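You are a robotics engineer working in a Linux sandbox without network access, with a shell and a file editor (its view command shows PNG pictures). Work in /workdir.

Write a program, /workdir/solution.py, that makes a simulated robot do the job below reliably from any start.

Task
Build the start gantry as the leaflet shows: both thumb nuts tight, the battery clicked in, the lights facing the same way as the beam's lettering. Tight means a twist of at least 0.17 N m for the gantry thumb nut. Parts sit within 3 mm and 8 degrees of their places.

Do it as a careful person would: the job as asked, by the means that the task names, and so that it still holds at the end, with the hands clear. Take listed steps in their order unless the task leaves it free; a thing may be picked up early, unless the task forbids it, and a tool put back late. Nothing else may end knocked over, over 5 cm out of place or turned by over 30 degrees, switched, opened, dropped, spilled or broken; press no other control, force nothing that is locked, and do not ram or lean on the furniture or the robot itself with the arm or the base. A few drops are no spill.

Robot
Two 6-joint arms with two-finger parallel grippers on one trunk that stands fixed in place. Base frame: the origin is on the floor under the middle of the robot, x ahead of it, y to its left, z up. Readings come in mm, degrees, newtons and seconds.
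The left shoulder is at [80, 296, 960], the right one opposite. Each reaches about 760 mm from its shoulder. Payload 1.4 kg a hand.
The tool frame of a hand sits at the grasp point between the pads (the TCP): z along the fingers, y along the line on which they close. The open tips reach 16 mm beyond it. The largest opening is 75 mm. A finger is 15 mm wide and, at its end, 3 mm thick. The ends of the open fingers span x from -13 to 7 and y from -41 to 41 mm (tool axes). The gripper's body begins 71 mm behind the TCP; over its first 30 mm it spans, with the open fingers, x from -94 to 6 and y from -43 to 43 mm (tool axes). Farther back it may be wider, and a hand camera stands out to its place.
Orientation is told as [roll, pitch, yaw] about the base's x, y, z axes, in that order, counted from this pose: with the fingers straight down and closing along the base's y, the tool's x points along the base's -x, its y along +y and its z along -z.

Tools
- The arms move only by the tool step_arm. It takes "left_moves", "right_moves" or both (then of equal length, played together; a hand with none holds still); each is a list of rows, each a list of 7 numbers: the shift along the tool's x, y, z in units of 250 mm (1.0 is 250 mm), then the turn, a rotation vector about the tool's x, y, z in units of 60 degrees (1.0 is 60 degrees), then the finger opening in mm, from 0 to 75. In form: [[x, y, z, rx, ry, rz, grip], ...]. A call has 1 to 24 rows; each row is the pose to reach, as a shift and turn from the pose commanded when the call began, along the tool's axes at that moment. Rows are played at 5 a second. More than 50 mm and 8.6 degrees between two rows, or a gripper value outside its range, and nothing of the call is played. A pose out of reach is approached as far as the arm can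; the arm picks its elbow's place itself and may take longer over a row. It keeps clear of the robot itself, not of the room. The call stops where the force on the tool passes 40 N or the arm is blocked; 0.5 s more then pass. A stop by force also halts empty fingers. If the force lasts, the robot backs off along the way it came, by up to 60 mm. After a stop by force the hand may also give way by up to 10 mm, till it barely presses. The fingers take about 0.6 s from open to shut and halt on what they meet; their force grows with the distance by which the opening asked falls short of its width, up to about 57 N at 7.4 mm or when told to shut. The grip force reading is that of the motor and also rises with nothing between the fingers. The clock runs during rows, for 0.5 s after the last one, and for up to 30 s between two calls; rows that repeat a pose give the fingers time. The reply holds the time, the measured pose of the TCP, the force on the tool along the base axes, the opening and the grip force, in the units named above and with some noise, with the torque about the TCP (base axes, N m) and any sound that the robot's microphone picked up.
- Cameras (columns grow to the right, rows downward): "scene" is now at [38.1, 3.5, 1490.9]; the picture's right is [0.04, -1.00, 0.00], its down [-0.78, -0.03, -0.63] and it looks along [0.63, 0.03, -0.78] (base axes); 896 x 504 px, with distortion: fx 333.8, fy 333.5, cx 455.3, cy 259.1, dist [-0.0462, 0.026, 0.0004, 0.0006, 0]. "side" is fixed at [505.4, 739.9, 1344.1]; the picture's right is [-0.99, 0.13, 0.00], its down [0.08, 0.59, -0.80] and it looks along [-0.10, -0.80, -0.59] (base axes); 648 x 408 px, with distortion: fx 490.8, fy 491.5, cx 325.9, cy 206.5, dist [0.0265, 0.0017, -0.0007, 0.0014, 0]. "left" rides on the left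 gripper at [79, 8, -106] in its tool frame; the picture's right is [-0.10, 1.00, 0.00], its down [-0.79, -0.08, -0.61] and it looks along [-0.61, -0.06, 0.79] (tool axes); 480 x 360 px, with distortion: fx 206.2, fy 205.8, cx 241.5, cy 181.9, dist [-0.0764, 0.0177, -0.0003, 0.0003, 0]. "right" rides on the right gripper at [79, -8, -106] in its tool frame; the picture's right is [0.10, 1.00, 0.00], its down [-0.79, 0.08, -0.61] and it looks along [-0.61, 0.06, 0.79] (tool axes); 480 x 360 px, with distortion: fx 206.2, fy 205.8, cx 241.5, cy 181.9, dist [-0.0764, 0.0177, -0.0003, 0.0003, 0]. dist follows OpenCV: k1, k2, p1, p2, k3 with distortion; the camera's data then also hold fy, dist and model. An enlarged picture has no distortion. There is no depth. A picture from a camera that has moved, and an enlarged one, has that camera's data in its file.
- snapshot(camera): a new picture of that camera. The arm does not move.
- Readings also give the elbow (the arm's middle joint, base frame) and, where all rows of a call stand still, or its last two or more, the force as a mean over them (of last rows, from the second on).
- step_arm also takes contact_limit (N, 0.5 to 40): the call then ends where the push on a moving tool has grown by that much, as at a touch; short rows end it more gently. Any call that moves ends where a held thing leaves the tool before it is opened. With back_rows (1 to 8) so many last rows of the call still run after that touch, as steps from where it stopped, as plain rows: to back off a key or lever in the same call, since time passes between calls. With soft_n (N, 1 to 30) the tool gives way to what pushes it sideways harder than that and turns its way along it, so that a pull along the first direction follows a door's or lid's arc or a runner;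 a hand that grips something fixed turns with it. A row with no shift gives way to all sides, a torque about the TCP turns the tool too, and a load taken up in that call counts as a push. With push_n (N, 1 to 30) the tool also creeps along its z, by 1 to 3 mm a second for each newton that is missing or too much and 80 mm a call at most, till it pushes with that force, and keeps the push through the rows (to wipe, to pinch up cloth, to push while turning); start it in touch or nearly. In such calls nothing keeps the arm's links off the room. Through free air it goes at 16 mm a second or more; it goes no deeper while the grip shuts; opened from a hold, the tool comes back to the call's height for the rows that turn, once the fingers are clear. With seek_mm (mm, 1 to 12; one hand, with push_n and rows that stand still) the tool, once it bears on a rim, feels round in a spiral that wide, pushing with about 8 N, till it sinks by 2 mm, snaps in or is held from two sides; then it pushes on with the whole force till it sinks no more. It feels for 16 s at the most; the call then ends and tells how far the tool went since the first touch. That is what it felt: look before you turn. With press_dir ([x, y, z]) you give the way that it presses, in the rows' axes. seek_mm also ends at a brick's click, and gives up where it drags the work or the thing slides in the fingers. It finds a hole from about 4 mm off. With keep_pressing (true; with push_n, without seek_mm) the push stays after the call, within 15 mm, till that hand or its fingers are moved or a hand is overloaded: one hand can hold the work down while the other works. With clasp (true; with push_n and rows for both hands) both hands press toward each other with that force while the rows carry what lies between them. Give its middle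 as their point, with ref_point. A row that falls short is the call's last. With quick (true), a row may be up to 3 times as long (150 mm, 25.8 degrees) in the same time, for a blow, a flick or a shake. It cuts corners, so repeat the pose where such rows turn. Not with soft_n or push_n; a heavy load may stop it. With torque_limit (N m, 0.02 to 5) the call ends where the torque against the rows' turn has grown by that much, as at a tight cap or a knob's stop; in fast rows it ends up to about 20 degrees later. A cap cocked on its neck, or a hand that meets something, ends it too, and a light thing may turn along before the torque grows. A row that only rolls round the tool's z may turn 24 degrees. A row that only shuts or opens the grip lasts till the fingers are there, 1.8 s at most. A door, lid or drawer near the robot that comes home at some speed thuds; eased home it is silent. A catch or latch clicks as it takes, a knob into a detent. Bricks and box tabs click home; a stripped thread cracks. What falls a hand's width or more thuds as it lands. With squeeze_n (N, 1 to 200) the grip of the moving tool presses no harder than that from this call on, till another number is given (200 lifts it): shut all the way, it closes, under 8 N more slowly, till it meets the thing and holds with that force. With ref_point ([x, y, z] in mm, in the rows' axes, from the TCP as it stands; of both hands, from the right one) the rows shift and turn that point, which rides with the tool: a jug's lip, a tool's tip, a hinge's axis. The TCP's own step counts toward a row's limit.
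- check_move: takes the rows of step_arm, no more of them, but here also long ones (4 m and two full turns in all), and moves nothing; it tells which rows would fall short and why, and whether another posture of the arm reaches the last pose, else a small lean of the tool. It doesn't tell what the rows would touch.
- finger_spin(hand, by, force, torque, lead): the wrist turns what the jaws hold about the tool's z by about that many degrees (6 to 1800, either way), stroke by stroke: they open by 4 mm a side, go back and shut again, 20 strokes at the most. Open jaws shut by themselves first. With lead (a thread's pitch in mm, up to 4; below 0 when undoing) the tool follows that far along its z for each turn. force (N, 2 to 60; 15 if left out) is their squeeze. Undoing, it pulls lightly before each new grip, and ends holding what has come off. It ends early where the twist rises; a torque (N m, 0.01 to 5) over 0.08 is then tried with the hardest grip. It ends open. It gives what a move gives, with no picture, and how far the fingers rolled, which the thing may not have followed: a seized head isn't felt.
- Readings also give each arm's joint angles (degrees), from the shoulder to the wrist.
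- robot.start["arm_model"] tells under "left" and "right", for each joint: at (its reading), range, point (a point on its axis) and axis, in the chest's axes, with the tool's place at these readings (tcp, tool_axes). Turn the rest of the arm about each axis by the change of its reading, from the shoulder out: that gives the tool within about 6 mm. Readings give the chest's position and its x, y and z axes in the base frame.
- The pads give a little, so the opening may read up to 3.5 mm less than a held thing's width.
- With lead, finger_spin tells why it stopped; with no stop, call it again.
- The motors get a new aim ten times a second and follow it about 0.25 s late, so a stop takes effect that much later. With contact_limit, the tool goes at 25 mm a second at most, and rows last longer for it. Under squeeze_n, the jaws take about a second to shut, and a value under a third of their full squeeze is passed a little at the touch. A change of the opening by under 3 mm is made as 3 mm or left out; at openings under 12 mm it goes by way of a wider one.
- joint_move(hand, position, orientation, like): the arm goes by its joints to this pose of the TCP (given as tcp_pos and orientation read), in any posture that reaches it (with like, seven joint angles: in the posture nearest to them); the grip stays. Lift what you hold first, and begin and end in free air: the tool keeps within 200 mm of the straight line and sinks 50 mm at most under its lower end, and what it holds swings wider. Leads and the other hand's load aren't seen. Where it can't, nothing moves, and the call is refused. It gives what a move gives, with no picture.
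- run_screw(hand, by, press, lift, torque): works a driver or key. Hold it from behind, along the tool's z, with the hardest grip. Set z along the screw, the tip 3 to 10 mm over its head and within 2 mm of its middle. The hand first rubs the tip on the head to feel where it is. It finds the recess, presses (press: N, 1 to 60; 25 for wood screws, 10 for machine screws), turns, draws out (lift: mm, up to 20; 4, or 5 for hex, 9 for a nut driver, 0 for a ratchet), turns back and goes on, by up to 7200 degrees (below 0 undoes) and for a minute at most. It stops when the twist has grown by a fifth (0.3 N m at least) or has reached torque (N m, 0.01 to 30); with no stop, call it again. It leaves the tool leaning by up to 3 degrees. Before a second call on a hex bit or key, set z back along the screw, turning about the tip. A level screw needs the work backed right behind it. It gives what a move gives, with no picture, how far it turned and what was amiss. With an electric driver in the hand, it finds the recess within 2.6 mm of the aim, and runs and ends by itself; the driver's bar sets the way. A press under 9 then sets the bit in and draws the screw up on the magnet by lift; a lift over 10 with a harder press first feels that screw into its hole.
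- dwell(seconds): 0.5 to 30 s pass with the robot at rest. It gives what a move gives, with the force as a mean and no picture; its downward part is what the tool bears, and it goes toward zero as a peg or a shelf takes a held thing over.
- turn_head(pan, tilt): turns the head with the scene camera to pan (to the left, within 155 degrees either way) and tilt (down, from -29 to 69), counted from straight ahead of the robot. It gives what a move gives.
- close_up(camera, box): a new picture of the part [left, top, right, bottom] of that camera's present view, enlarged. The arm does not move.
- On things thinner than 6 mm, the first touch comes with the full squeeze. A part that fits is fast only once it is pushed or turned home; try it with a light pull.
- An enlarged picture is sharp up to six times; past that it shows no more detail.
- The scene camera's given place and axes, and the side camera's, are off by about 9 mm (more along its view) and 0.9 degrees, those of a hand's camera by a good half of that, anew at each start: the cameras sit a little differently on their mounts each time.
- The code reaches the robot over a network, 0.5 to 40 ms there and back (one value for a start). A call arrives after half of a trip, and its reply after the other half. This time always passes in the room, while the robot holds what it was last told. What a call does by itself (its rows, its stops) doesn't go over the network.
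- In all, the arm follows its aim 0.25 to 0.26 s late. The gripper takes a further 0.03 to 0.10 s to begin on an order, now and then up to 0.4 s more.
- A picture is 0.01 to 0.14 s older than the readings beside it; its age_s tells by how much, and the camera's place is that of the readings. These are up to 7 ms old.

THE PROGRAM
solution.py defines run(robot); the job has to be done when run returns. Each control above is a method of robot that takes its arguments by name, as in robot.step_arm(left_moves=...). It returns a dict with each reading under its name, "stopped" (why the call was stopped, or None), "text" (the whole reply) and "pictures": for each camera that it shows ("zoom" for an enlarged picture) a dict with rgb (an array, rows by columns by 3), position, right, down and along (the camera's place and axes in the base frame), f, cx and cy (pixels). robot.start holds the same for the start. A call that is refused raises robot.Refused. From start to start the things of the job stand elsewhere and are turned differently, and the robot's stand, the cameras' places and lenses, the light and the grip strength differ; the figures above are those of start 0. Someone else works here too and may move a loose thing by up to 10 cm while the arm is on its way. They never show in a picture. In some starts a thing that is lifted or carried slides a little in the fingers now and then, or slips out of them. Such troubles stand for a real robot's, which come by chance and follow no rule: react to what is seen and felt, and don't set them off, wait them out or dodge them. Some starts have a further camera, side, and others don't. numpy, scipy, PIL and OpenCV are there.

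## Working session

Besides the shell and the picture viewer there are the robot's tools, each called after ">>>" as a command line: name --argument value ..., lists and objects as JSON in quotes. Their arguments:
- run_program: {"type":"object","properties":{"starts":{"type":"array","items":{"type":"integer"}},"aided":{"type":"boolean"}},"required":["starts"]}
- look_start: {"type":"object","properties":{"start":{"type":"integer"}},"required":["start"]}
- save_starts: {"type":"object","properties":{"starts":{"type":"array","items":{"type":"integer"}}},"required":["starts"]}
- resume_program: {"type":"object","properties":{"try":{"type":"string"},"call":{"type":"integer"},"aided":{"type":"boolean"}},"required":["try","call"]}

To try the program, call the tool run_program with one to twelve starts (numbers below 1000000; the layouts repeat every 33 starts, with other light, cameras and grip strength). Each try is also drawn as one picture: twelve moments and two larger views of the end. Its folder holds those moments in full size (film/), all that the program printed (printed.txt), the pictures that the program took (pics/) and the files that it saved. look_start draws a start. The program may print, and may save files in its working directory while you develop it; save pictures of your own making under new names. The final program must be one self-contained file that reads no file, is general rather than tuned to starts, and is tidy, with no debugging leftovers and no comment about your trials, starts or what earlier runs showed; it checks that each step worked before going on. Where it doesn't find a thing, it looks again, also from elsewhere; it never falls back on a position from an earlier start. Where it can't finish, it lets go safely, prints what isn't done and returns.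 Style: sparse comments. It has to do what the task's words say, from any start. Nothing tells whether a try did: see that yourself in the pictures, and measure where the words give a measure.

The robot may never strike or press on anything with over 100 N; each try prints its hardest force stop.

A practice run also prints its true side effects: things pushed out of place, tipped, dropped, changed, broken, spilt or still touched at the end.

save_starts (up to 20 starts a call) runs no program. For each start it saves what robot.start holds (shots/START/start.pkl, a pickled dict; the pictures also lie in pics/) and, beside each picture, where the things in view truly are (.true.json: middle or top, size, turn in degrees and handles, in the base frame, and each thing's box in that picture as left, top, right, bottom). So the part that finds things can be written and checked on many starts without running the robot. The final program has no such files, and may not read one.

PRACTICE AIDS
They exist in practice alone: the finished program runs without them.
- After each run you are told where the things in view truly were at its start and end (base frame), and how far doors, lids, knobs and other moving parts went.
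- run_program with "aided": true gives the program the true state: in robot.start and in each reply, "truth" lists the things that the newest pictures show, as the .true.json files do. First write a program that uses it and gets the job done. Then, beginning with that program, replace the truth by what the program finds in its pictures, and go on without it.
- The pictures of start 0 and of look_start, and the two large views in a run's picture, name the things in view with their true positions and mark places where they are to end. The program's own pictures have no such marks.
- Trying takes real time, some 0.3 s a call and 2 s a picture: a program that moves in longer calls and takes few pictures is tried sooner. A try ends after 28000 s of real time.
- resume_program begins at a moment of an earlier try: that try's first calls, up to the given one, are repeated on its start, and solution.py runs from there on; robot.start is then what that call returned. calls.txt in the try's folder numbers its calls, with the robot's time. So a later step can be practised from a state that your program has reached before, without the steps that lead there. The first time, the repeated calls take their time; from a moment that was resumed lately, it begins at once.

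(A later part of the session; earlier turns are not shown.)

```bash
cd /workdir && sed -n 1,330p src/i_build.py
```

```text
# ---------------------------------------------------------------- building

# A part's parent, the poses that fill its place there, how high above them it begins to enter and by which points,
# below which height it has entered, and its play once it sits.
Seat = collections.namedtuple('Seat', 'parent poses entry tips inside play')
NUT_SEAT, THREAD_TOP, NUT_WIDTH = PLATE + TOWER + BEAM, 149.0, 25.2
NUT_GRASP = tf((0, 0, 19.5), ry(math.pi))
NUT_TORQUE = 0.38
RODS = (-ROD_X, ROD_X)
CARRY_HEIGHTS = (14, 28, 42, 58)


def all_seats():
    """The seats in the leaflet's order."""
    def at(xs, z, twins=spins(1)):
        return np.vstack([tf((x, 0, z)) @ twins for x in xs])

    def seat(parent, poses, entry, inside=None, tips=np.zeros((1, 3)), play=variance((0.3, 0.3, 0.3), (1, 1, 2))):
        return Seat(parent, poses, entry, tips, inside or entry - 5, play)

    seats = {'tower ' + n: seat('base', at(RODS, PLATE, spins(4)), ROD_TOP - PLATE) for n in '12'}
    seats['beam'] = seat('base', at([0], PLATE + TOWER, spins(2)), ROD_TOP - PLATE - TOWER, tips=np.outer(RODS, EX),
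                         play=variance((0.4, 0.4, 0.2), (0.2, 0.05, 0.15)))
    for n in '12':
        seats['nut ' + n] = seat('base', at(RODS, THREAD_TOP, spins(24)), ROD_TOP - THREAD_TOP)
    seats['battery'] = seat('beam', at([BATTERY_X], BEAM, spins(2)), 7, 6.3)
    for colour in ('red', 'green', 'yellow'):
        seats[colour + ' light'] = seat('beam', at([LIGHT_X[colour]], BEAM - PEG), PEG)
    seats['flag'] = seat('beam', at([FLAG_X], BEAM - PEG), PEG)
    return seats


def rod_thing():
    shape = Shape(1e3, 1e3)
    shape.prism(ring(3, 8), 0, ROD_TOP, ANY)
    return Thing(shape.done(), ANY, (0, 0, 0), 1, [], [(1, (-3, -2, 100), (3, 2, 158), [(0, 0, 140)])], spins(24))


def stretch(sites):
    """How far the farther rod stands from the shoulder on its side."""
    rods = sites[:, None, :2, 3] + sites[:, None, :2, 0] * np.array(RODS)[:, None]
    return np.linalg.norm(rods[..., None, :] - [shoulder(hand)[:2] for hand in SIDE], axis=-1).min(2).max(1)


class Builder(Hands):
    """Builds the gantry step by step."""

    def __init__(self, robot):
        super().__init__(robot)
        self.seats, self.placed, self.done, self.site = all_seats(), {}, set(), None
        self.ignorance, self.attempts = self.belief.copy(), collections.Counter()

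    def persist(self, step, *args):
        """Repeats a step after mishaps and changes, till it works or they have been too many."""
        patience, shaken = 12.0, False
        while True:
            try:
                if shaken:
                    self.recover()
                return step(*args)
            except Exception as trouble:
                self.note(f'TROUBLE {trouble}' + ('' if isinstance(trouble, Trouble) else traceback.format_exc()))  #D
                patience, shaken = patience - (0.7 if isinstance(trouble, Changed) else 2), True
                if patience < 0:
                    raise Trouble(trouble) from trouble

    def get_ready(self):
        for hand, arm in self.arms.items():
            self.park(hand) if self.eyes.known else arm.follow([PARKED[hand]])
        self.belief.restore(self.ignorance)
        self.eyes.known.clear()
        self.eyes.face_table()
        self.eyes.find_table(self.eyes.overview())
        self.survey()
        if 'base' in self.missing():
            raise Trouble('the base was not found')
        for hand in SIDE:
            self.calibrate(hand)
        self.park(hand)
        view = self.eyes.picture(SCENE, self.eyes.corners('base'), 20)
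        if not self.eyes.measure([view], 'base') or self.eyes.surprise > 4 * SURPRISING:
            raise Trouble('the cameras do not agree on the base')

    def free_seats(self, name):
        taken = [S[:3, 3] for other, S in self.placed.items() if other != name and other[:-1] == name[:-1]]
        return np.array([S for S in self.seats[name].poses if all(np.linalg.norm(S[:3, 3] - p) > 50 for p in taken)])

    def needs(self, name):
        """What a part's seat asks of the hand that brings it."""
        return dict(rise=self.seats[name].entry + 20, firm=name == 'battery')

    # ------------------------------------------------------------ a place to build on

    def sweep(self, site, height):
        """The poses that the base passes on its way to a site."""
        start = self.pose('base')
        return [('base', raised(nudged(start, gap(site, start) * k), height)) for k in np.linspace(0, 1, 5)]

    def way(self):
        """The room that the base needs to get to its site; none if it is there."""
        there = np.linalg.norm(gap(self.site, self.pose('base')) * (1, 1, 1, 0, 0, ROD_X)) < 10
        return [] if there else self.sweep(self.site, CARRY_HEIGHTS[-1]) + [('base', self.site)]

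    def choose_site(self):
        """Where the base should stand for the wrists to turn both nuts; the fewer things in the way, the better."""
        if self.pose('base')[1, 0] < 0:
            self.belief.relabel('base', spins(2)[1])
        start = self.pose('base')
        sites = np.array([start] + [tf((x, y, TABLE), rz(yaw * RAD)) for x in range(340, 451, 10)
                                    for y in range(-70, 71, 10) for yaw in range(75, 106, 5)])
        far = stretch(sites)
        cost = (np.maximum(far - 385, 0) / 11 + 50 * (far > 420) + abs(sites[:, 0, 0]) * 6 + np.maximum(380 - sites[:, 0, 3], 0) / 20
                + np.linalg.norm(sites[:, :2, 3] - start[:2, 3], axis=1) / 100)
        cost[1:] += 2.5 + 100 * (self.elbow_room('base', sites[1:], []) < 8)
        for name, T in self.layout('base'):
            P = (apply(T, self.balls[name][:, :3]) - sites[1:, None, :3, 3]) @ sites[1:, :3, :3]
            spare = (block_distance(P, tf(), np.array([150, 35, 150])) - self.balls[name][:, 3]).min(1)
            cost[1:] += (spare < 18) * (100 if name in SCENERY else 2.5) + 0.5 * np.exp(-spare.clip(0) / 40)
        self.note(f'site {sites[cost.argmin(), :2, 3]} {heading(sites[cost.argmin()]) / RAD:.0f} cost {cost.min():.1f} from {start[:2, 3]}')  #D
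        return sites[cost.argmin()]

    def outlook(self, name):
        """The layout as it will be when this part's turn comes, and the poses that the part then has to reach."""
        poses, names = {'base': self.site}, list(self.seats)
        for earlier in names[:names.index(name)]:
            poses[earlier] = poses[self.seats[earlier].parent] @ self.seats[earlier].poses[-(earlier[-1] == '2')]
        goals = poses[self.seats[name].parent] @ self.seats[name].poses
        if name[-1] in '12':
            poses.pop(name[:-1] + '1', None)
        return list(poses.items()) + self.layout('base', *names[:names.index(name) + 1]), goals

    def holes(self, name):
        """The seats in which a part with a peg may wait for another grasp: any way round, in its own or the flag's hole."""
        places = {LIGHT_X.get(name.split()[0], FLAG_X), FLAG_X} if name.endswith(('light', 'flag')) else ()
        return [tf((x, 0, BEAM - PEG)) @ S for x in sorted(places) for S in spins(4)]

    def route_for(self, name, layout, goals, now=None, keep_off=(), without=(), start=None):
        layout, now = ([item for item in items or () if item[0] not in without] for items in (layout, now))

        def rests():
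            yield from self.rests(name, layout + list(keep_off))
            if self.holes(name):
                yield goals[0] @ inv(self.seats[name].poses[0]) @ self.holes(name), [1.5] * len(self.holes(name))

        return plan(self.worlds(layout), self.things[name], self.grasps[name], self.pose(name) if start is None else start,
                    goals, self.needs(name), rests, self.worlds(now) if now else None)

    def route_aside(self, name, keep_off, without=(), start=None):
        """A move that puts a part where it can be fetched when its turn comes."""
        (layout, goals), now = self.outlook(name), self.layout(name)
        return self.route_for(name, layout + now, goals, now, keep_off, without, start)

    def unblock(self, name, route, keep_off=(), gently=False):
        """Moves what keeps a part from being fetched, or else shoves the part; `route` plans it without some others."""
        T = self.pose(name)
        spare = {other: self.elbow_room(name, T[None], [(other, self.pose(other))], False)[0] for other in self.loose()}
        near = sorted((other for other in spare if other != name and spare[other] < 130), key=spare.get)
        near = sorted(near, key=lambda other: not route([other])) if near and route(near) else []
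        fence = [(name, tf(shift) @ T) for shift in lifted(ring(90, 10), 0)]
        for other in near:
            move = self.route_aside(other, fence + list(keep_off))
            if move:
                self.note(f'== {other} blocks {name}: {move.hand} {move.cost:.1f} to {move.stop[:3, 3]}')  #D
                self.transfer(other, move)
                return True
        low = [other for other in near if self.eyes.corners(other)[:, 2].max() < TABLE + 32]
        return not gently and (any(self.shove(other, keep_off) for other in low)
                               or self.shove(name, keep_off, lambda end: route(start=end)))

    def face_beam(self):
        """Settles which way round the beam is to go: the way in which it and the parts on it are easier brought."""
        seat, efforts = all_seats()['beam'], []
        names = [name for name in self.loose() if name == 'beam' or self.seats[name].parent == 'beam']
        for S in seat.poses:
            self.seats['beam'] = seat._replace(poses=S[None])
            moves = {name: self.route_for(name, *self.outlook(name)) or self.route_aside(name, self.way()) for name in names}
            efforts.append(sum(move.cost if move else 60 if name == 'beam' else 25 for name, move in moves.items()))
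        self.seats['beam'] = seat._replace(poses=seat.poses[[np.argmin(efforts)]])
        self.note(f'site beam {np.array(efforts)}')  #D

    def clear_site(self, way):
        """Moves the parts that lie in the base's way, or that could not be fetched once the gantry stands."""
        waiting = [name for name in self.seats if name in self.eyes.known]
        for again in range(4):
            for name in [name for name in waiting if name in self.eyes.known]:
                blocking = way and self.elbow_room(name, self.pose(name)[None], way, False)[0] < 12
                later = None if blocking else self.route_for(name, *self.outlook(name))
                if later and later.cost < 12:
                    waiting.remove(name)
                    continue
                move = self.route_aside(name, way)
                if move and (not later or move.cost < later.cost + 2):
                    self.note(f'== staging {name} blocking {blocking} later {later and later.cost} {move.hand} {move.cost:.1f} to {move.stop[:3, 3]}')  #D
                    self.transfer(name, move)
                elif later or (again and not self.unblock(name, functools.partial(self.route_aside, name, way), way,
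                                                          gently=not blocking and bool(way or name.startswith('tower')))):
                    self.note(f'leaving {name} {later and later.cost}')  #D
                    waiting.remove(name)

    def transfer(self, name, move):
        """Picks a part up, and takes it to the move's stop if there is one."""
        arm, height = self.arms[move.hand], 28 + (self.seats[name].entry if self.belief.parent[name] else 0)
        self.pick(name, move)
        self.placed.pop(name, None)
        arm.line(raised(arm.pose, height), speed=10)
        self.check_hold(move.hand, name)
        if move.stop is not None and on_beam(move.stop):
            hole = min(self.holes(name), key=lambda S: abs(self.pose('beam') @ S - move.stop).sum())
            self.insert(name, move.hand, hole)
        elif move.stop is not None:
            self.put_down(name, move.hand, move.stop)

    def carry_base(self):
        """Takes the base to the site, with a hand at the top of each rod."""
        start, rod = self.pose('base'), rod_thing()
        height = next((h for h in CARRY_HEIGHTS if all(
            self.elbow_room(name, T[None], self.sweep(self.site, h), False)[0] > 9 for name, T in self.layout('base', 'leaflet'))), CARRY_HEIGHTS[-1])
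        grasps, worlds = Grasps(rod), self.worlds(self.layout('base'))
        for hand in SIDE:
            self.park(hand)
        for hand, side in SIDE.items():
            twins = tf((ROD_X * side, 0, 0)) @ rod.twins
            cost = grasps.costs + sum(grasps.table(worlds[hand], T @ twins, rise=height + 5) for T in (start, self.site))
            cost += 3 * np.maximum((start @ twins[:, None] @ grasps.poses)[..., 1, 2] * side, 0)
            if np.isinf(cost.min()):
                raise Trouble(f'the {hand} hand finds no hold on the base')
            twin, grasp = np.unravel_index(cost.argmin(), cost.shape)
            self.approach(hand, 'base', twins[twin] @ grasps.poses[grasp], 22)
        for hand in SIDE:
            self.shut(hand, 'base', 6)
        start = self.pose('base')
        holds, weight = {hand: inv(start) @ arm.pose for hand, arm in self.arms.items()}, dict.fromkeys(SIDE, 4.0)

        def go(a, b, speed):
            n = math.ceil(max(np.linalg.norm(gap(b, a) * (1, 1, 1, 0, 0, 150)) / speed, 1))
            poses = np.array([nudged(a, gap(b, a) * (k + 1) / n) for k in range(n)])
            play({arm: arm.commands(arm.path(poses @ holds[hand]), weight[hand]) for hand, arm in self.arms.items()})
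            sag = {hand: (b @ holds[hand] - arm.pose)[2, 3] for hand, arm in self.arms.items()}
            self.note(f'carry sag {sag} weight {weight} off {gap(self.arms["left"].pose, b @ holds["left"]) / SC}')  #D
            if min(arm.width for arm in self.arms.values()) < 3:
                raise Trouble('the base has slipped')
            return sag

        try:
            here = start
            for k in range(4):
                sag = go(here, raised(start, height + k), 5)
                here = raised(start, height + k)
                if max(sag.values()) < 4:
                    break
                weight = {hand: np.clip(weight[hand] + sag[hand] / 3.5, 0, 10) for hand in SIDE}
            go(here, raised(self.site, height), 14)
            go(raised(self.site, height), raised(self.site, -3), 4)
        finally:
            self.set_base_down(holds)

    def set_base_down(self, holds):
        for force in (3, 5, 0):
            play({arm: ([arm.read + arm.strain(-force * EZ)] * 3, None) for arm in self.arms.values()})
        poses = [arm.pose @ inv(holds[hand]) for hand, arm in self.arms.items()]
        rods = [apply(T, (ROD_X * side, 0, ROD_TOP)) for T, side in zip(poses, SIDE.values())]
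        along = rods[0] - rods[1]
        self.belief.put('base', None, tf(np.r_[np.mean(rods, axis=0)[:2], TABLE], rz(math.atan2(along[1], along[0]))),
                        variance((3, 3, 0.3), (0.2, 0.2, 1.2)))
        for arm in self.arms.values():
            arm.fingers(22)
        for hand in SIDE:
            self.withdraw(hand)
            self.look(hand, 'base')
        self.note(f'base off site {gap(self.pose("base"), self.site) / SC}')  #D

    def make_room(self):
        self.free_hands()
        self.search(self.seats)
        if self.site is None:
            self.site = self.choose_site()
            self.face_beam()
        if self.way():
            self.clear_site(self.way())
            self.search(self.seats)
            if any(self.elbow_room(name, self.pose(name)[None], [('base', self.site)], False)[0] < 6 for name in self.loose()):
                self.site = None
                raise Changed('the place for the base is not clear')
            self.carry_base()
        self.site = self.pose('base')
        self.clear_site([])

    def free_hands(self, but=None):
        for hand in SIDE:
            if self.held(hand) not in (None, but):
                self.put_down(self.held(hand), hand)

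    # ------------------------------------------------------------ fitting the parts

    def at_home(self, name):
        """Whether a part is believed to be in its own seat, the right way round."""
        return (name in self.placed and self.belief.parent[name] == self.seats[name].parent
                and any(np.allclose(S[:2], self.placed[name][:2]) for S in self.seats[name].poses))

    def mount(self, name):
        """Fetches a part, by way of the table or a spare hole where it needs another grasp, and fits it."""
        seat = self.seats[name]
        for _ in range(8):
            hand = self.holder(name)
            if hand:
                seats = self.free_seats(name)
                costs = self.fitness(hand, name, self.pose(seat.parent) @ seats, **self.needs(name))
                self.attempts[name] += 1
                if np.isfinite(costs.min()) and self.attempts[name] % 3:
                    return self.insert(name, hand, seats[costs.argmin()])
                self.grasps[name].shun(inv(self.belief.local[name]), 0.3)
                self.put_down(name, hand)
            self.survey()
            if name not in self.eyes.known:
                self.search([name])
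            if name not in self.eyes.known:
                raise Trouble(f'the {name} was not found')
            route = functools.partial(self.route_for, name, self.layout(name), self.pose(seat.parent) @ self.free_seats(name), None, ())
            move = route()
            if move is None:
                if self.unblock(name, route):
                    continue
                raise Trouble(f'no way was found to bring the {name} to its place')
            self.note(f'== {name}: {move.hand} cost {move.cost:.1f} tilt {math.acos(-(self.pose(name) @ move.twin @ self.grasps[name].poses[move.grasp])[2, 2]) / RAD:.0f} stop {None if move.stop is None else move.stop[:3, 3]}')  #D
            self.transfer(name, move)
        raise Trouble(f'the {name} was not brought into a fit grasp')

    def offset(self, name, S):
```

```bash
cd /workdir && sed -n 330,640p src/i_build.py
```

```text
    def offset(self, name, S):
        """How a part lies against a seat, in the parent's axes."""
        return gap(inv(self.pose(self.seats[name].parent)) @ self.pose(name), S)

    def jostle(self):
        self.belief.loosen('base', variance((1, 1, 0.02), (0.02, 0.02, 0.4)))

    def tool(self, name, S, height):
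        """The pose of the tool that holds a part so high over its seat."""
        return raised(self.pose(self.seats[name].parent) @ S, height) @ inv(self.belief.local[name])

    def mouths(self, name, S):
        seat = self.seats[name]
        return apply(raised(self.pose(seat.parent) @ S, seat.entry), seat.tips)

    def watch(self, cameras, name, S):
        """Measures a part and its parent together, close up where they meet. Returns whether a camera saw both."""
        eyes, parent, both = self.eyes, self.seats[name].parent, False
        for camera in cameras:
            close = eyes.picture(camera, np.vstack([eyes.corners(name), self.mouths(name, S)]),
                                 6 + 2 * eyes.spread(camera, name))
            found = eyes.measure([eyes.picture(camera, eyes.corners(parent), 6), close], parent)
            if self.holder(name):
                if self.arms[self.holder(name)].width < 8:
                    raise Trouble(f'the {name} has slipped')
                self.belief.loosen(name, sliding(0.15, 0.2))
                both |= bool(eyes.pursue([close], name, sliding(3, 4)) and found)
            else:
                both |= bool(eyes.measure([close], name) and found)
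        return both

    def post_witness(self, hand, name, S):
        """Brings the other hand's camera to where it sees from the side what this hand's sees only in depth."""
        arm, other, seat = self.arms[hand], OTHER[hand], self.seats[name]
        mouths, tool = self.mouths(name, S), self.tool(name, S, seat.entry + 3)
        point, (q, low) = mouths.mean(0), arm.path([tool, self.tool(name, S, 0)])
        options = np.array(self.viewpoints(other, point, 240 + 0.4 * np.ptp(mouths[:, 1]), 25, (0.1, 0.7)))
        if len(options):
            options = options[World(self.eyes, other, [], low).clearance(options, self.arms[other].width) > 20]
        if not len(options):
            return [hand + ' camera', SCENE]
        eyes = (fk(other, options) @ tf(MOUNT))[:, :3, 3]
        merit = np.linalg.norm(np.cross(unit(eyes - point), unit(apply(tool, MOUNT) - point)), axis=1)
        merit -= np.linspace(0, 0.15, len(options))
        for shape, T in [(Balls(hand, q, arm.width), tf()), (self.eyes.shape(hand), tool)] + [
                (self.things[thing].shape, T) for thing, T in self.layout(seat.parent)]:
            for spot in point + np.outer((3, 12), EZ):
                merit -= 0.4 * shape.hides(apply(inv(T), eyes), apply(inv(T), spot))
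        self.note(f'witness merit {merit.max():.2f} of {len(options)} from {eyes[merit.argmax()] - point}')  #D
        self.travel(other, options[merit.argmax()])
        self.look(other, 'base')
        return [hand + ' camera', other + ' camera']

    def line_up(self, hand, name, S, cameras, aside):
        """Holds a part just over its mouth, so that the shoulder alone would lower it in."""
        arm, entry = self.arms[hand], self.seats[name].entry
        arm.line(self.tool(name, S, entry + 5), speed=8)
        for k in range(4):
            if not self.watch(cameras, name, S) and not self.watch([SCENE], name, S):
                raise Trouble(f'the {name} was not seen over its place')
            tip = self.belief.local[name][:3, 3]
            way = arm.arc(tip)
            if arm.settle(tf(3 * way + aside) @ self.tool(name, S, entry), tip, 0.3 + 0.05 * k, 1.3, 1.2,
                          0.25 if name == 'beam' else 1.2, way=way):
                break
        self.note(f'aligned {k} {self.offset(name, S) / SC} way {way[:2]} sd {np.sqrt(np.diag(self.belief.doubt(self.seats[name].parent, name))) / SC}')  #D

    def within(self, name, S, height):
        """Whether a part is in line with its seat, and lower over it than that."""
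        off = self.offset(name, S)
        return off[2] < height and np.linalg.norm(off[:2]) < 4

    def enter(self, hand, name, S, cameras):
        """Lowers a part into its mouth, and rubs it about if it bears on the rim. Returns whether it is in."""
        arm, inside, tip = self.arms[hand], self.seats[name].inside, self.belief.local[name][:3, 3]
        arm.sink(12, tip)
        if self.offset(name, S)[2] > self.seats[name].entry + 1:
            arm.sink(12, tip)
        self.note(f'sunk {self.offset(name, S) / SC}')  #D
        if not self.within(name, S, inside):
            arm.wiggle(tip, 1.5, 4)
            self.note(f'wiggled {self.offset(name, S) / SC}')  #D
        self.jostle()
        self.watch(cameras, name, S)
        self.note(f'seen {self.offset(name, S) / SC}')  #D
        entered = self.within(name, S, inside)
        self.feel(hand, name, S, entered)
        return entered

    def feel(self, hand, name, S, entered):
        """Mends the one thing that the hand's camera judges badly, a part's distance, by what the part has met."""
        seat, off = self.seats[name], self.offset(name, S)
        if len(seat.tips) == 1 and name != 'battery' and (entered or abs(off[2] - seat.entry) < 5):
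            sight = np.r_[2 * unit(self.belief.local[name][:3, 3] - MOUNT) * (1, 0, 1), 0, 0, 0]
            self.belief.loosen(name, np.outer(sight, sight))
            felt = tf(S[:3, 3] + (seat.entry - 0.4) * EZ, turn(off[3:]) @ S[:3, :3])
            self.belief.observe(seat.parent, name, felt,
                                np.linalg.inv(variance((0.5, 0.5, 1e3) if entered else (1e3, 1e3, 0.5), 1e3)))
            self.note(f'felt {self.offset(name, S) / SC}')  #D

    def run_home(self, hand, name, S, cameras):
        """Takes a part that has entered all the way down. Returns whether it got there."""
        arm, tip = self.arms[hand], self.belief.local[name][:3, 3]
        for level in (90, 14, 0):
            if level < self.offset(name, S)[2] - 8:
                arm.line(self.tool(name, S, level), speed=8)
                self.jostle()
                self.watch(cameras, name, S)
                self.note(f'lowered {self.offset(name, S) / SC}')  #D
        for again in range(3):
            if again:
                arm.wiggle(tip, 1.5, 6)
            arm.press(8, tip)
            self.jostle()
            self.watch(cameras, name, S)
            self.note(f'pressed {self.offset(name, S) / SC}')  #D
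            if self.within(name, S, 1.8):
                return True
        return False

    def clicked(self, hand):
        return any(sound in self.arms[hand].heard for sound in ('snap', 'click'))

    def click_in(self, hand, name, S, cameras):
        """Presses a part that stands in its socket harder and harder. Returns whether it clicked home."""
        arm, tip = self.arms[hand], self.belief.local[name][:3, 3]
        with contextlib.suppress(Stopped):
            for force in range(9, 37, 3):
                arm.press(force, tip)
                self.note(f'pressed {force} {self.offset(name, S) / SC} {arm.reply[hand + "_contact_force"]}')  #D
                if self.clicked(hand):
                    break
        arm.relax()
        self.jostle()
        return self.clicked(hand) or (self.watch(cameras, name, S) and self.within(name, S, 1.5))

    def lead_in(self, hand, name, S, cameras):
        """Tries till a part is home, a little more aside each time; draws it out again if it will not go."""
        arm, finish = self.arms[hand], self.click_in if name == 'battery' else self.run_home
        try:
            for attempt in range(5):
                self.line_up(hand, name, S, cameras, rz(2.4 * attempt) @ EX * 0.3 * attempt * (attempt > 1))
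                if self.enter(hand, name, S, cameras) and finish(hand, name, S, cameras):
                    return
                arm.relax()
                arm.regain()
            raise Trouble(f'the {name} did not go in')
        except Trouble:
            arm.line(raised(arm.pose, max(self.seats[name].entry + 12 - self.offset(name, S)[2], 5)), speed=8)
            raise

    def insert(self, name, hand, S):
        arm, seat = self.arms[hand], self.seats[name]
        self.park(OTHER[hand])
        self.travel(hand, arm.path([self.tool(name, S, seat.entry + 20)])[0])
        self.check_hold(hand, name)
        self.look(hand, seat.parent)
        cameras = self.post_witness(hand, name, S)
        self.placed[name], arm.heard = S, ''
        self.lead_in(hand, name, S, cameras)
        arm.relax()
        self.jostle()
        self.release(hand, name, seat.parent)
        if name == 'battery' and self.clicked(hand):
            self.belief.put(name, seat.parent, S, seat.play)
        elif not self.sits(name, cameras):
            raise Trouble(f'the {name} does not sit in its place')

    def onlookers(self, name, cameras):
        """Cameras that may show a part: these, the head's, and then the hands' from one place after another."""
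        yield cameras
        yield [SCENE]
        for hand in sorted(SIDE, key=lambda hand: -SIDE[hand] * self.pose(name)[1, 3]):
            self.park(OTHER[hand])
            for q in self.viewpoints(hand, self.eyes.corners(name).mean(0), 220, 25, (0.3, 0.9))[:9:4]:
                self.travel(hand, q)
                yield [hand + ' camera']

    def sits(self, name, cameras=()):
        """Looks whether a part sits where it was last placed."""
        seat, S, sightings = self.seats[name], self.placed[name], 0
        self.belief.put(name, seat.parent, S, variance((1, 1, 2), (2, 2, 3)))
        self.eyes.known += [name] * (name not in self.eyes.known)
        for cameras in self.onlookers(name, cameras):
            if self.watch(cameras, name, S):
                self.note(f'seated {cameras} {self.offset(name, S) / SC}')  #D
                if self.within(name, S, 2.5) and np.linalg.norm(self.offset(name, S)[3:5]) < 6 * RAD:
                    self.belief.put(name, seat.parent, S, seat.play)
                    return True
                sightings += 1
                if sightings == 3:
                    break
        if sightings:
            del self.placed[name]
        else:
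            self.lose(name)
        return False

    # ------------------------------------------------------------ making parts fast

    def stroke(self, hand, name):
        """The joint angles of the longest clockwise stroke round a nut, and the grasp that begins it."""
        N = tf(self.pose(name)[:3, 3])
        angles = np.arange(360, -361, -7.8) * RAD
        tools = np.array([N @ tf(R=rz(a)) @ NUT_GRASP for a in angles])
        path = self.arms[hand].solve(tools)
        good = room(path) > 0.5
        good[good] = self.worlds(self.layout(name))[hand].clearance(path[good], NUT_WIDTH + OPENING) > -2 if good.any() else []
        runs = [list(run) for ok, run in itertools.groupby(range(len(path)), lambda k: good[k]) if ok]
        run = max(runs, key=len, default=[])
        return tools[run], path[run]

    def tighten(self, hand, name):
        """Twists a nut harder and harder in a firm grip. Returns whether it stood the torque."""
        arm, turned, torques = self.arms[hand], 0.0, [0.0]
        self.shut(hand, name, NUT_WIDTH)
        for k in range(40):
            turned += arm.twist(min(0.42 + 0.015 * k, 0.8), 3)
            torques.append(arm.reply[hand + '_moment'][2])
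            if min(torques[-2:]) > NUT_TORQUE or turned > (50 if max(torques) > 0.15 else 12):
                break
        self.note(f'twists {np.array(torques)} turned {turned:.1f}')  #D
        arm.relax()
        return min(torques[-2:]) > NUT_TORQUE

    def screw(self, name):
        """Runs a nut down stroke by stroke, in a light grip that would slip at the seat, and then tightens it."""
        hand = max(SIDE, key=lambda hand: len(self.stroke(hand, name)[0]))
        arm, cameras = self.arms[hand], [hand + ' camera']
        S = tf(np.r_[self.placed[name][:2, 3], NUT_SEAT])
        tools, path = self.stroke(hand, name)
        self.note(f'== screw {name} {hand} stroke {7.8 * len(path)}')  #D
        if len(path) < 6:
            raise Trouble(f'no hand can turn the {name}')
        self.park(OTHER[hand])
        self.approach(hand, name, inv(self.pose(name)) @ tools[2], NUT_WIDTH + OPENING)
        stalled = False
        for _ in range(4000 // len(path) // 7):
            tools, path = self.stroke(hand, name)
            arm.settle(tools[0], across=1.5, up=1.2, tilt=3, yaw=25, tries=2)
            if stalled and self.tighten(hand, name):
                break
            self.shut(hand, name, NUT_WIDTH, 14)
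            commands, way = arm.commands(self.stroke(hand, name)[1][1 + 4 * stalled:], -3)
            try:
                arm.send(commands[:-1], way, torque_limit=0.1)
                stalled = np.linalg.norm(gap(arm.pose, tools[-1])[:2]) > 5
            except Stopped as e:
                self.note(f'stopped {e}'[:70])  #D
                stalled = True
            self.note(f'stroke off {gap(arm.pose, tools[-1]) / SC} lag {(ik(hand, arm.aim) - arm.read)[5] / RAD:.1f} m {arm.reply[hand + "_moment"][2]}')  #D
            arm.fingers(NUT_WIDTH + OPENING)
            self.jostle()
            self.belief.loosen(name, variance((0.1, 0.1, 0.7), (0.2, 0.2, 0)))
            self.wind_back(hand, name)
            self.watch(cameras, name, S)
            self.placed[name] = raised(S, self.offset(name, S)[2])
            stalled |= self.offset(name, S)[2] < -0.3
            self.note(f'   nut {self.offset(name, S)[:3]} base {self.pose("base")[:2, 3]} {heading(self.pose("base")) / RAD:.1f}')  #D
        else:
            raise Trouble(f'the {name} did not come tight')
        arm.fingers(NUT_WIDTH + OPENING)
        self.jostle()
        self.withdraw(hand)
        self.placed[name] = S
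        if not self.sits(name, cameras):
            raise Trouble(f'the {name} is fast, but not down on the beam')

    def wind_back(self, hand, name):
        arm, path = self.arms[hand], self.stroke(hand, name)[1]
        arm.follow(path[max(np.linalg.norm(path - arm.q, axis=1).argmin() - 1, 0)::-1], 48)

    # ------------------------------------------------------------ the whole job

    def step(self, name):
        """Does what is left to do with a part."""
        self.done.discard(name)
        self.free_hands(name)
        if name in self.placed and (name not in self.eyes.known or self.belief.parent[name] == self.seats[name].parent):
            self.sits(name)
        if not self.at_home(name):
            self.mount(name)
        if name.startswith('nut'):
            self.screw(name)
        self.done.add(name)

    def stand_down(self):
        self.free_hands()
        for hand in SIDE:
            self.park(hand)

    def build(self):
        self.persist(self.get_ready)
        self.persist(self.make_room)
        for name in self.seats:
            self.persist(self.step, name)
        self.persist(self.stand_down)
        for name in filter(self.holes, self.seats):
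            self.persist(self.step, name)


def run(robot):
    builder = Builder(robot)
    for phase in (builder.build, lambda: builder.persist(builder.stand_down)):
        try:
            phase()
        except Trouble as trouble:
            print(f'Could not go on: {trouble}.')
    left = [name for name in builder.seats if name not in builder.done]
    print(f'Not done: {", ".join(left)}.' if left else 'The gantry is built.')
```

```bash
cd /workdir && cat src/e_arm.py
```

```text
# ---------------------------------------------------------------- moving the arms

# By joint, backward and forward: how far it trails its command, and the least one-row pulse that moves it.
TRAIL = np.array([[0.35, 1.3, 1.25, 0.95, 0.9, 0.9], [0.35, 1.3, 0.8, 0.9, 0.9, 0.9]]) * RAD
PULSE = np.array([[1.2, 2.05, 1.9, 1.0, 1.25, 1.15], [1.2, 1.55, 1.5, 1.0, 1.25, 1.15]]) * RAD
PULSE_GAIN = np.array([0.2, 0.57, 0.63, 0.29, 0.36, 0.33])
PULSE_NOISE = np.array([0.12, 0.06, 0.07, 0.04, 0.04, 0.04]) * RAD
STIFFNESS = np.array([80, 80, 80, 10, 10, 10.0])
JOINTS = np.arange(6)
CHOICES = np.array(list(itertools.product((0, 1), repeat=6))[1:32], bool)  # the first joint is too jerky to pulse


class Trouble(Exception):
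    """A step went wrong."""


class Changed(Trouble):
    """Things are not as they were planned for."""


class Stopped(Trouble):
    """The robot ended a move early."""


def play(orders, **options):
    """Plays commanded joint angles, one a row, on one arm or on both; each comes with the way in which it ends."""
    poses = {arm: [arm.aim] for arm in orders}
    for row in zip(*(fk(arm.hand, np.array(commands)) for arm, (commands, _) in orders.items())):
        gaps = [gap(T, poses[arm][-1]) for arm, T in zip(orders, row)]
        n = max(math.ceil(max(np.linalg.norm(d[:3]) / 48, np.linalg.norm(d[3:]) / (8.3 * RAD), 1)) for d in gaps)
        for arm, d in zip(orders, gaps):
            poses[arm] += [nudged(poses[arm][-1], d * (k + 1) / n) for k in range(n)]
    count = len(poses[arm])
    for first in range(1, count, 24):
        for arm in orders:
            steps = inv(arm.aim) @ np.array(poses[arm][first:first + 24])
            options[arm.hand + '_moves'] = np.array([[*(T[:3, 3] / 250), *(rotvec(T) / (60 * RAD)), arm.grip]
                                                     for T in steps]).tolist()
        try:
            reply = arm.robot.step_arm(**options)
        except arm.robot.Refused as refusal:
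            raise Trouble(f'a move was refused: {refusal}') from None
        for arm, (_, way) in orders.items():
            arm.aim = poses[arm][first:first + 24][-1]
            arm.take(reply, way if first + 24 >= count and not reply['stopped'] else None)
        if reply['stopped']:
            for arm in orders:
                arm.aim = read_pose(reply, arm.hand)
                arm.regain()
            raise Stopped(reply['stopped'])


class Arm:
    """Moves one arm in its true joint angles, allowing for friction."""

    def __init__(self, robot, belief, hand):
        self.robot, self.belief, self.hand = robot, belief, hand
        self.aim = read_pose(robot.start, hand)
        self.grip = min(75.0, robot.start[hand + '_width'])
        self.trail, self.pulse, self.heard = TRAIL.copy(), PULSE.copy(), ''
        self.take(robot.start)

    def take(self, reply, last_way=None):
        self.reply, self.width = reply, reply[self.hand + '_width']
        self.heard += str(reply.get('heard', ''))
        self.belief.moved(self.hand, read_joints(reply, self.hand), last_way)

    @property
    def q(self):
        return self.belief.joints(self.hand)

    @property
    def read(self):
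        return self.belief.read[self.hand]

    @property
    def pose(self):
        return self.belief.pose(self.hand)

    def solve(self, T):
        return ik(self.hand, inv(self.belief.local['robot']) @ T)

    def send(self, commands, last_way=None, **options):
        play({self: (commands, last_way)}, **options)

    def regain(self):
        """Sets the commanded pose to the measured one: rows are relative, so their sum drifts from it."""
        position, orientation, like = (list(self.reply[self.hand + key])
                                       for key in ('_tcp_pos', '_orientation', '_joint angles'))
        try:
            reply = self.robot.joint_move(hand=self.hand, position=position, orientation=orientation, like=like)
        except self.robot.Refused:
            return
        self.aim = read_pose(self.reply, self.hand)
        self.take(reply)

    def fingers(self, width, **options):
        rows = 2 + round(abs(width - self.width) / 30)
        self.grip = float(width)
        self.send([self.read] * rows, **options)

    def commands(self, path, force=0.0):
        """Commands that lead the joints through these angles, and then let the push go; also the last way taken.

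        On the way the tool bears up, or below 0 down, with that force."""
        commands, here, way = [], self.q, np.zeros(6)
        for q in path:
            way = np.where(way * (q - here) > 0, way + q - here, q - here)
            sense = np.clip(way / (0.25 * RAD), -1, 1)
            wanted = q - self.belief.misreading(self.hand, q, sense)
            if force:
                wanted += jacobian(self.hand, q)[2] * force / 1000 / STIFFNESS
            commands.append(wanted + sense * self.trail[(sense > 0).astype(int), JOINTS])
            here = q
        return commands + commands[-1:] * 2 + [wanted], way

    def follow(self, corners, speed=45.0, **options):
        """Goes through these joint angles at about `speed` mm a row."""
        path = [self.q]
        for q in corners:
            d = gap(fk(self.hand, q), fk(self.hand, path[-1]))
            n = max(np.linalg.norm(d[:3]), 6 * np.linalg.norm(d[3:]) / RAD, 5 * abs(q - path[-1]).max() / RAD, 1) / speed
            path += list(np.linspace(path[-1], q, math.ceil(n) + 1)[1:])
        commands, way = self.commands(path[1:])
        self.send(commands, way, **options)
        late = np.clip((commands[-1] - self.read) * np.sign(way), -0.5 * RAD, 0.5 * RAD)
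        self.trail[(way > 0).astype(int), JOINTS] += 0.15 * late * (abs(way) > 3 * RAD)
        self.trail = np.clip(self.trail, 0.4 * TRAIL, 1.8 * TRAIL)

    def path(self, poses):
        path = self.solve(np.array(poses))
        if room(path).min() < -3:
            raise Trouble(f"a pose is out of the {self.hand} arm's reach")
        return path

    def line(self, *poses, speed=15.0, **options):
        """Takes the tool straight from pose to pose."""
        steps = [self.pose]
        for T in poses:
            start, d = steps[-1], gap(T, steps[-1])
            n = math.ceil(max(np.linalg.norm(d[:3]), 3 * np.linalg.norm(d[3:]) / RAD, 1) / speed)
            steps += [nudged(start, d * (k + 1) / n) for k in range(n)]
        self.follow(self.path(steps[1:]), **options)

    def settle(self, T, point=(0, 0, 0), across=0.8, up=1.2, tilt=1.5, yaw=1.5, tries=6, way=EZ):
        """Edges up to a pose by short pulses, which move the joints by less than they would slip.

        The tolerances hold at a point of the tool, and `up` along that way. Returns whether it was there already."""
        scale = np.diag(1 / np.array([across, across, up, tilt * RAD, tilt * RAD, yaw * RAD]))
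        scale[:2, 2] = -way[:2] / way[2] / across
        for k in range(tries):
            miss = scale @ np.r_[apply(T, point) - apply(self.pose, point), gap(T, self.pose)[3:]]
            if abs(miss).max() < 1:
                return k == 0
            J = scale @ jacobian(self.hand, self.q, apply(self.pose, point))
            effect, plans = np.linalg.norm(J, axis=0), []
            for used in CHOICES:
                step = np.zeros(6)
                A = J[:, used]
                step[used] = np.linalg.solve(A.T @ A + np.diag((0.2 * effect[used]) ** 2), A.T @ miss)
                noise = effect * (PULSE_NOISE + 0.2 * abs(step)) * used
                plans.append((((J @ step - miss) ** 2).sum() + (noise ** 2).sum(), step))
            step = min(plans, key=lambda plan: plan[0])[1]
            if abs(step).max() > 1.2 * RAD:
                self.line(T)
            else:
                self.tap(step)
        return False

    def tap(self, step):
        start, forward = self.read, (step > 0).astype(int)
        while True:
            push = np.sign(step) * (self.pulse[forward, JOINTS] + abs(step) / PULSE_GAIN)
            d = gap(fk(self.hand, start + push), self.aim)
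            if abs(step).max() < 0.05 * RAD or (np.linalg.norm(d[:3]) < 46 and np.linalg.norm(d[3:]) < 8 * RAD):
                break
            step = step * 0.85
        self.send([start + push, start + step])
        short = np.clip((abs(step) - (self.read - start) * np.sign(step)) / PULSE_GAIN, -0.6 * RAD, 0.6 * RAD)
        self.pulse[forward, JOINTS] += 0.45 * short * (step != 0)
        self.pulse = np.clip(self.pulse, 0.5 * PULSE, 2 * PULSE)

    def arc(self, point):
        """The way along which the shoulder alone moves a point of the tool, for each millimetre of height."""
        way = jacobian(self.hand, self.q, apply(self.pose, point))[:3, 1]
        return way / way[2]

    def sink(self, depth, point=(0, 0, 0)):
        """Lowers a point of the tool softly, by the shoulder alone. Returns how far it sank."""
        before = apply(self.pose, point)
        step = np.zeros(6)
        step[1] = -depth / jacobian(self.hand, self.q, before)[2, 1]
        lead = np.sign(step) * self.trail[int(depth > 0)]
        self.send([self.read + lead + step * k for k in (0.3, 0.65, 1, 1)])
        return before[2] - apply(self.pose, point)[2]

    def strain(self, force, point=(0, 0, 0), torque=(0, 0, 0)):
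        """How far the commands must lead the joints for a point of the tool to push so, in N and N m."""
        J = jacobian(self.hand, self.q, apply(self.pose, point))
        return J.T @ np.r_[np.asarray(force) / 1000, torque] / STIFFNESS

    def press(self, force, point=(0, 0, 0)):
        start, lead = self.read, self.strain(-force * EZ, point)
        self.send([start + lead * k for k in (0.3, 0.6, 1, 1)])

    def twist(self, torque, force):
        """Turns the tool clockwise with that torque beyond the wrist's friction. Returns how far it gave, in degrees."""
        start, before = self.read, self.pose
        angle = torque / STIFFNESS[5] + self.trail[1, 5]
        lead = self.solve(nudged(before, np.r_[0, 0, 0, 0, 0, -angle])) - self.q + self.strain(-force * EZ)
        self.send([start + lead] * 3)
        return -gap(self.pose, before)[5] / RAD

    def relax(self):
        self.send([self.read] * 2)

    def wiggle(self, point, radius, force):
        """Rubs a point of the tool round a widening circle, with a light push down."""
        J = jacobian(self.hand, self.q, apply(self.pose, point))[:2, 3:5]
        start, push = self.read, self.strain(-force * EZ, point)
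        push[1] = max(push[1], self.pulse[1, 1] + 0.3 * RAD)
        rows = []
        for a in np.linspace(0, 6 * math.pi, 19):
            step = np.zeros(6)
            reach = self.trail[1, 3:5] + radius * (0.4 + 0.1 * a / math.pi) / np.maximum(np.linalg.norm(J, axis=0), 120)
            step[3:] = np.r_[reach * (math.cos(a), math.sin(a)), 2 * RAD * math.sin(1.5 * a)]
            rows.append(start + push + step)
        self.send(rows + [start + push] * 2)
```

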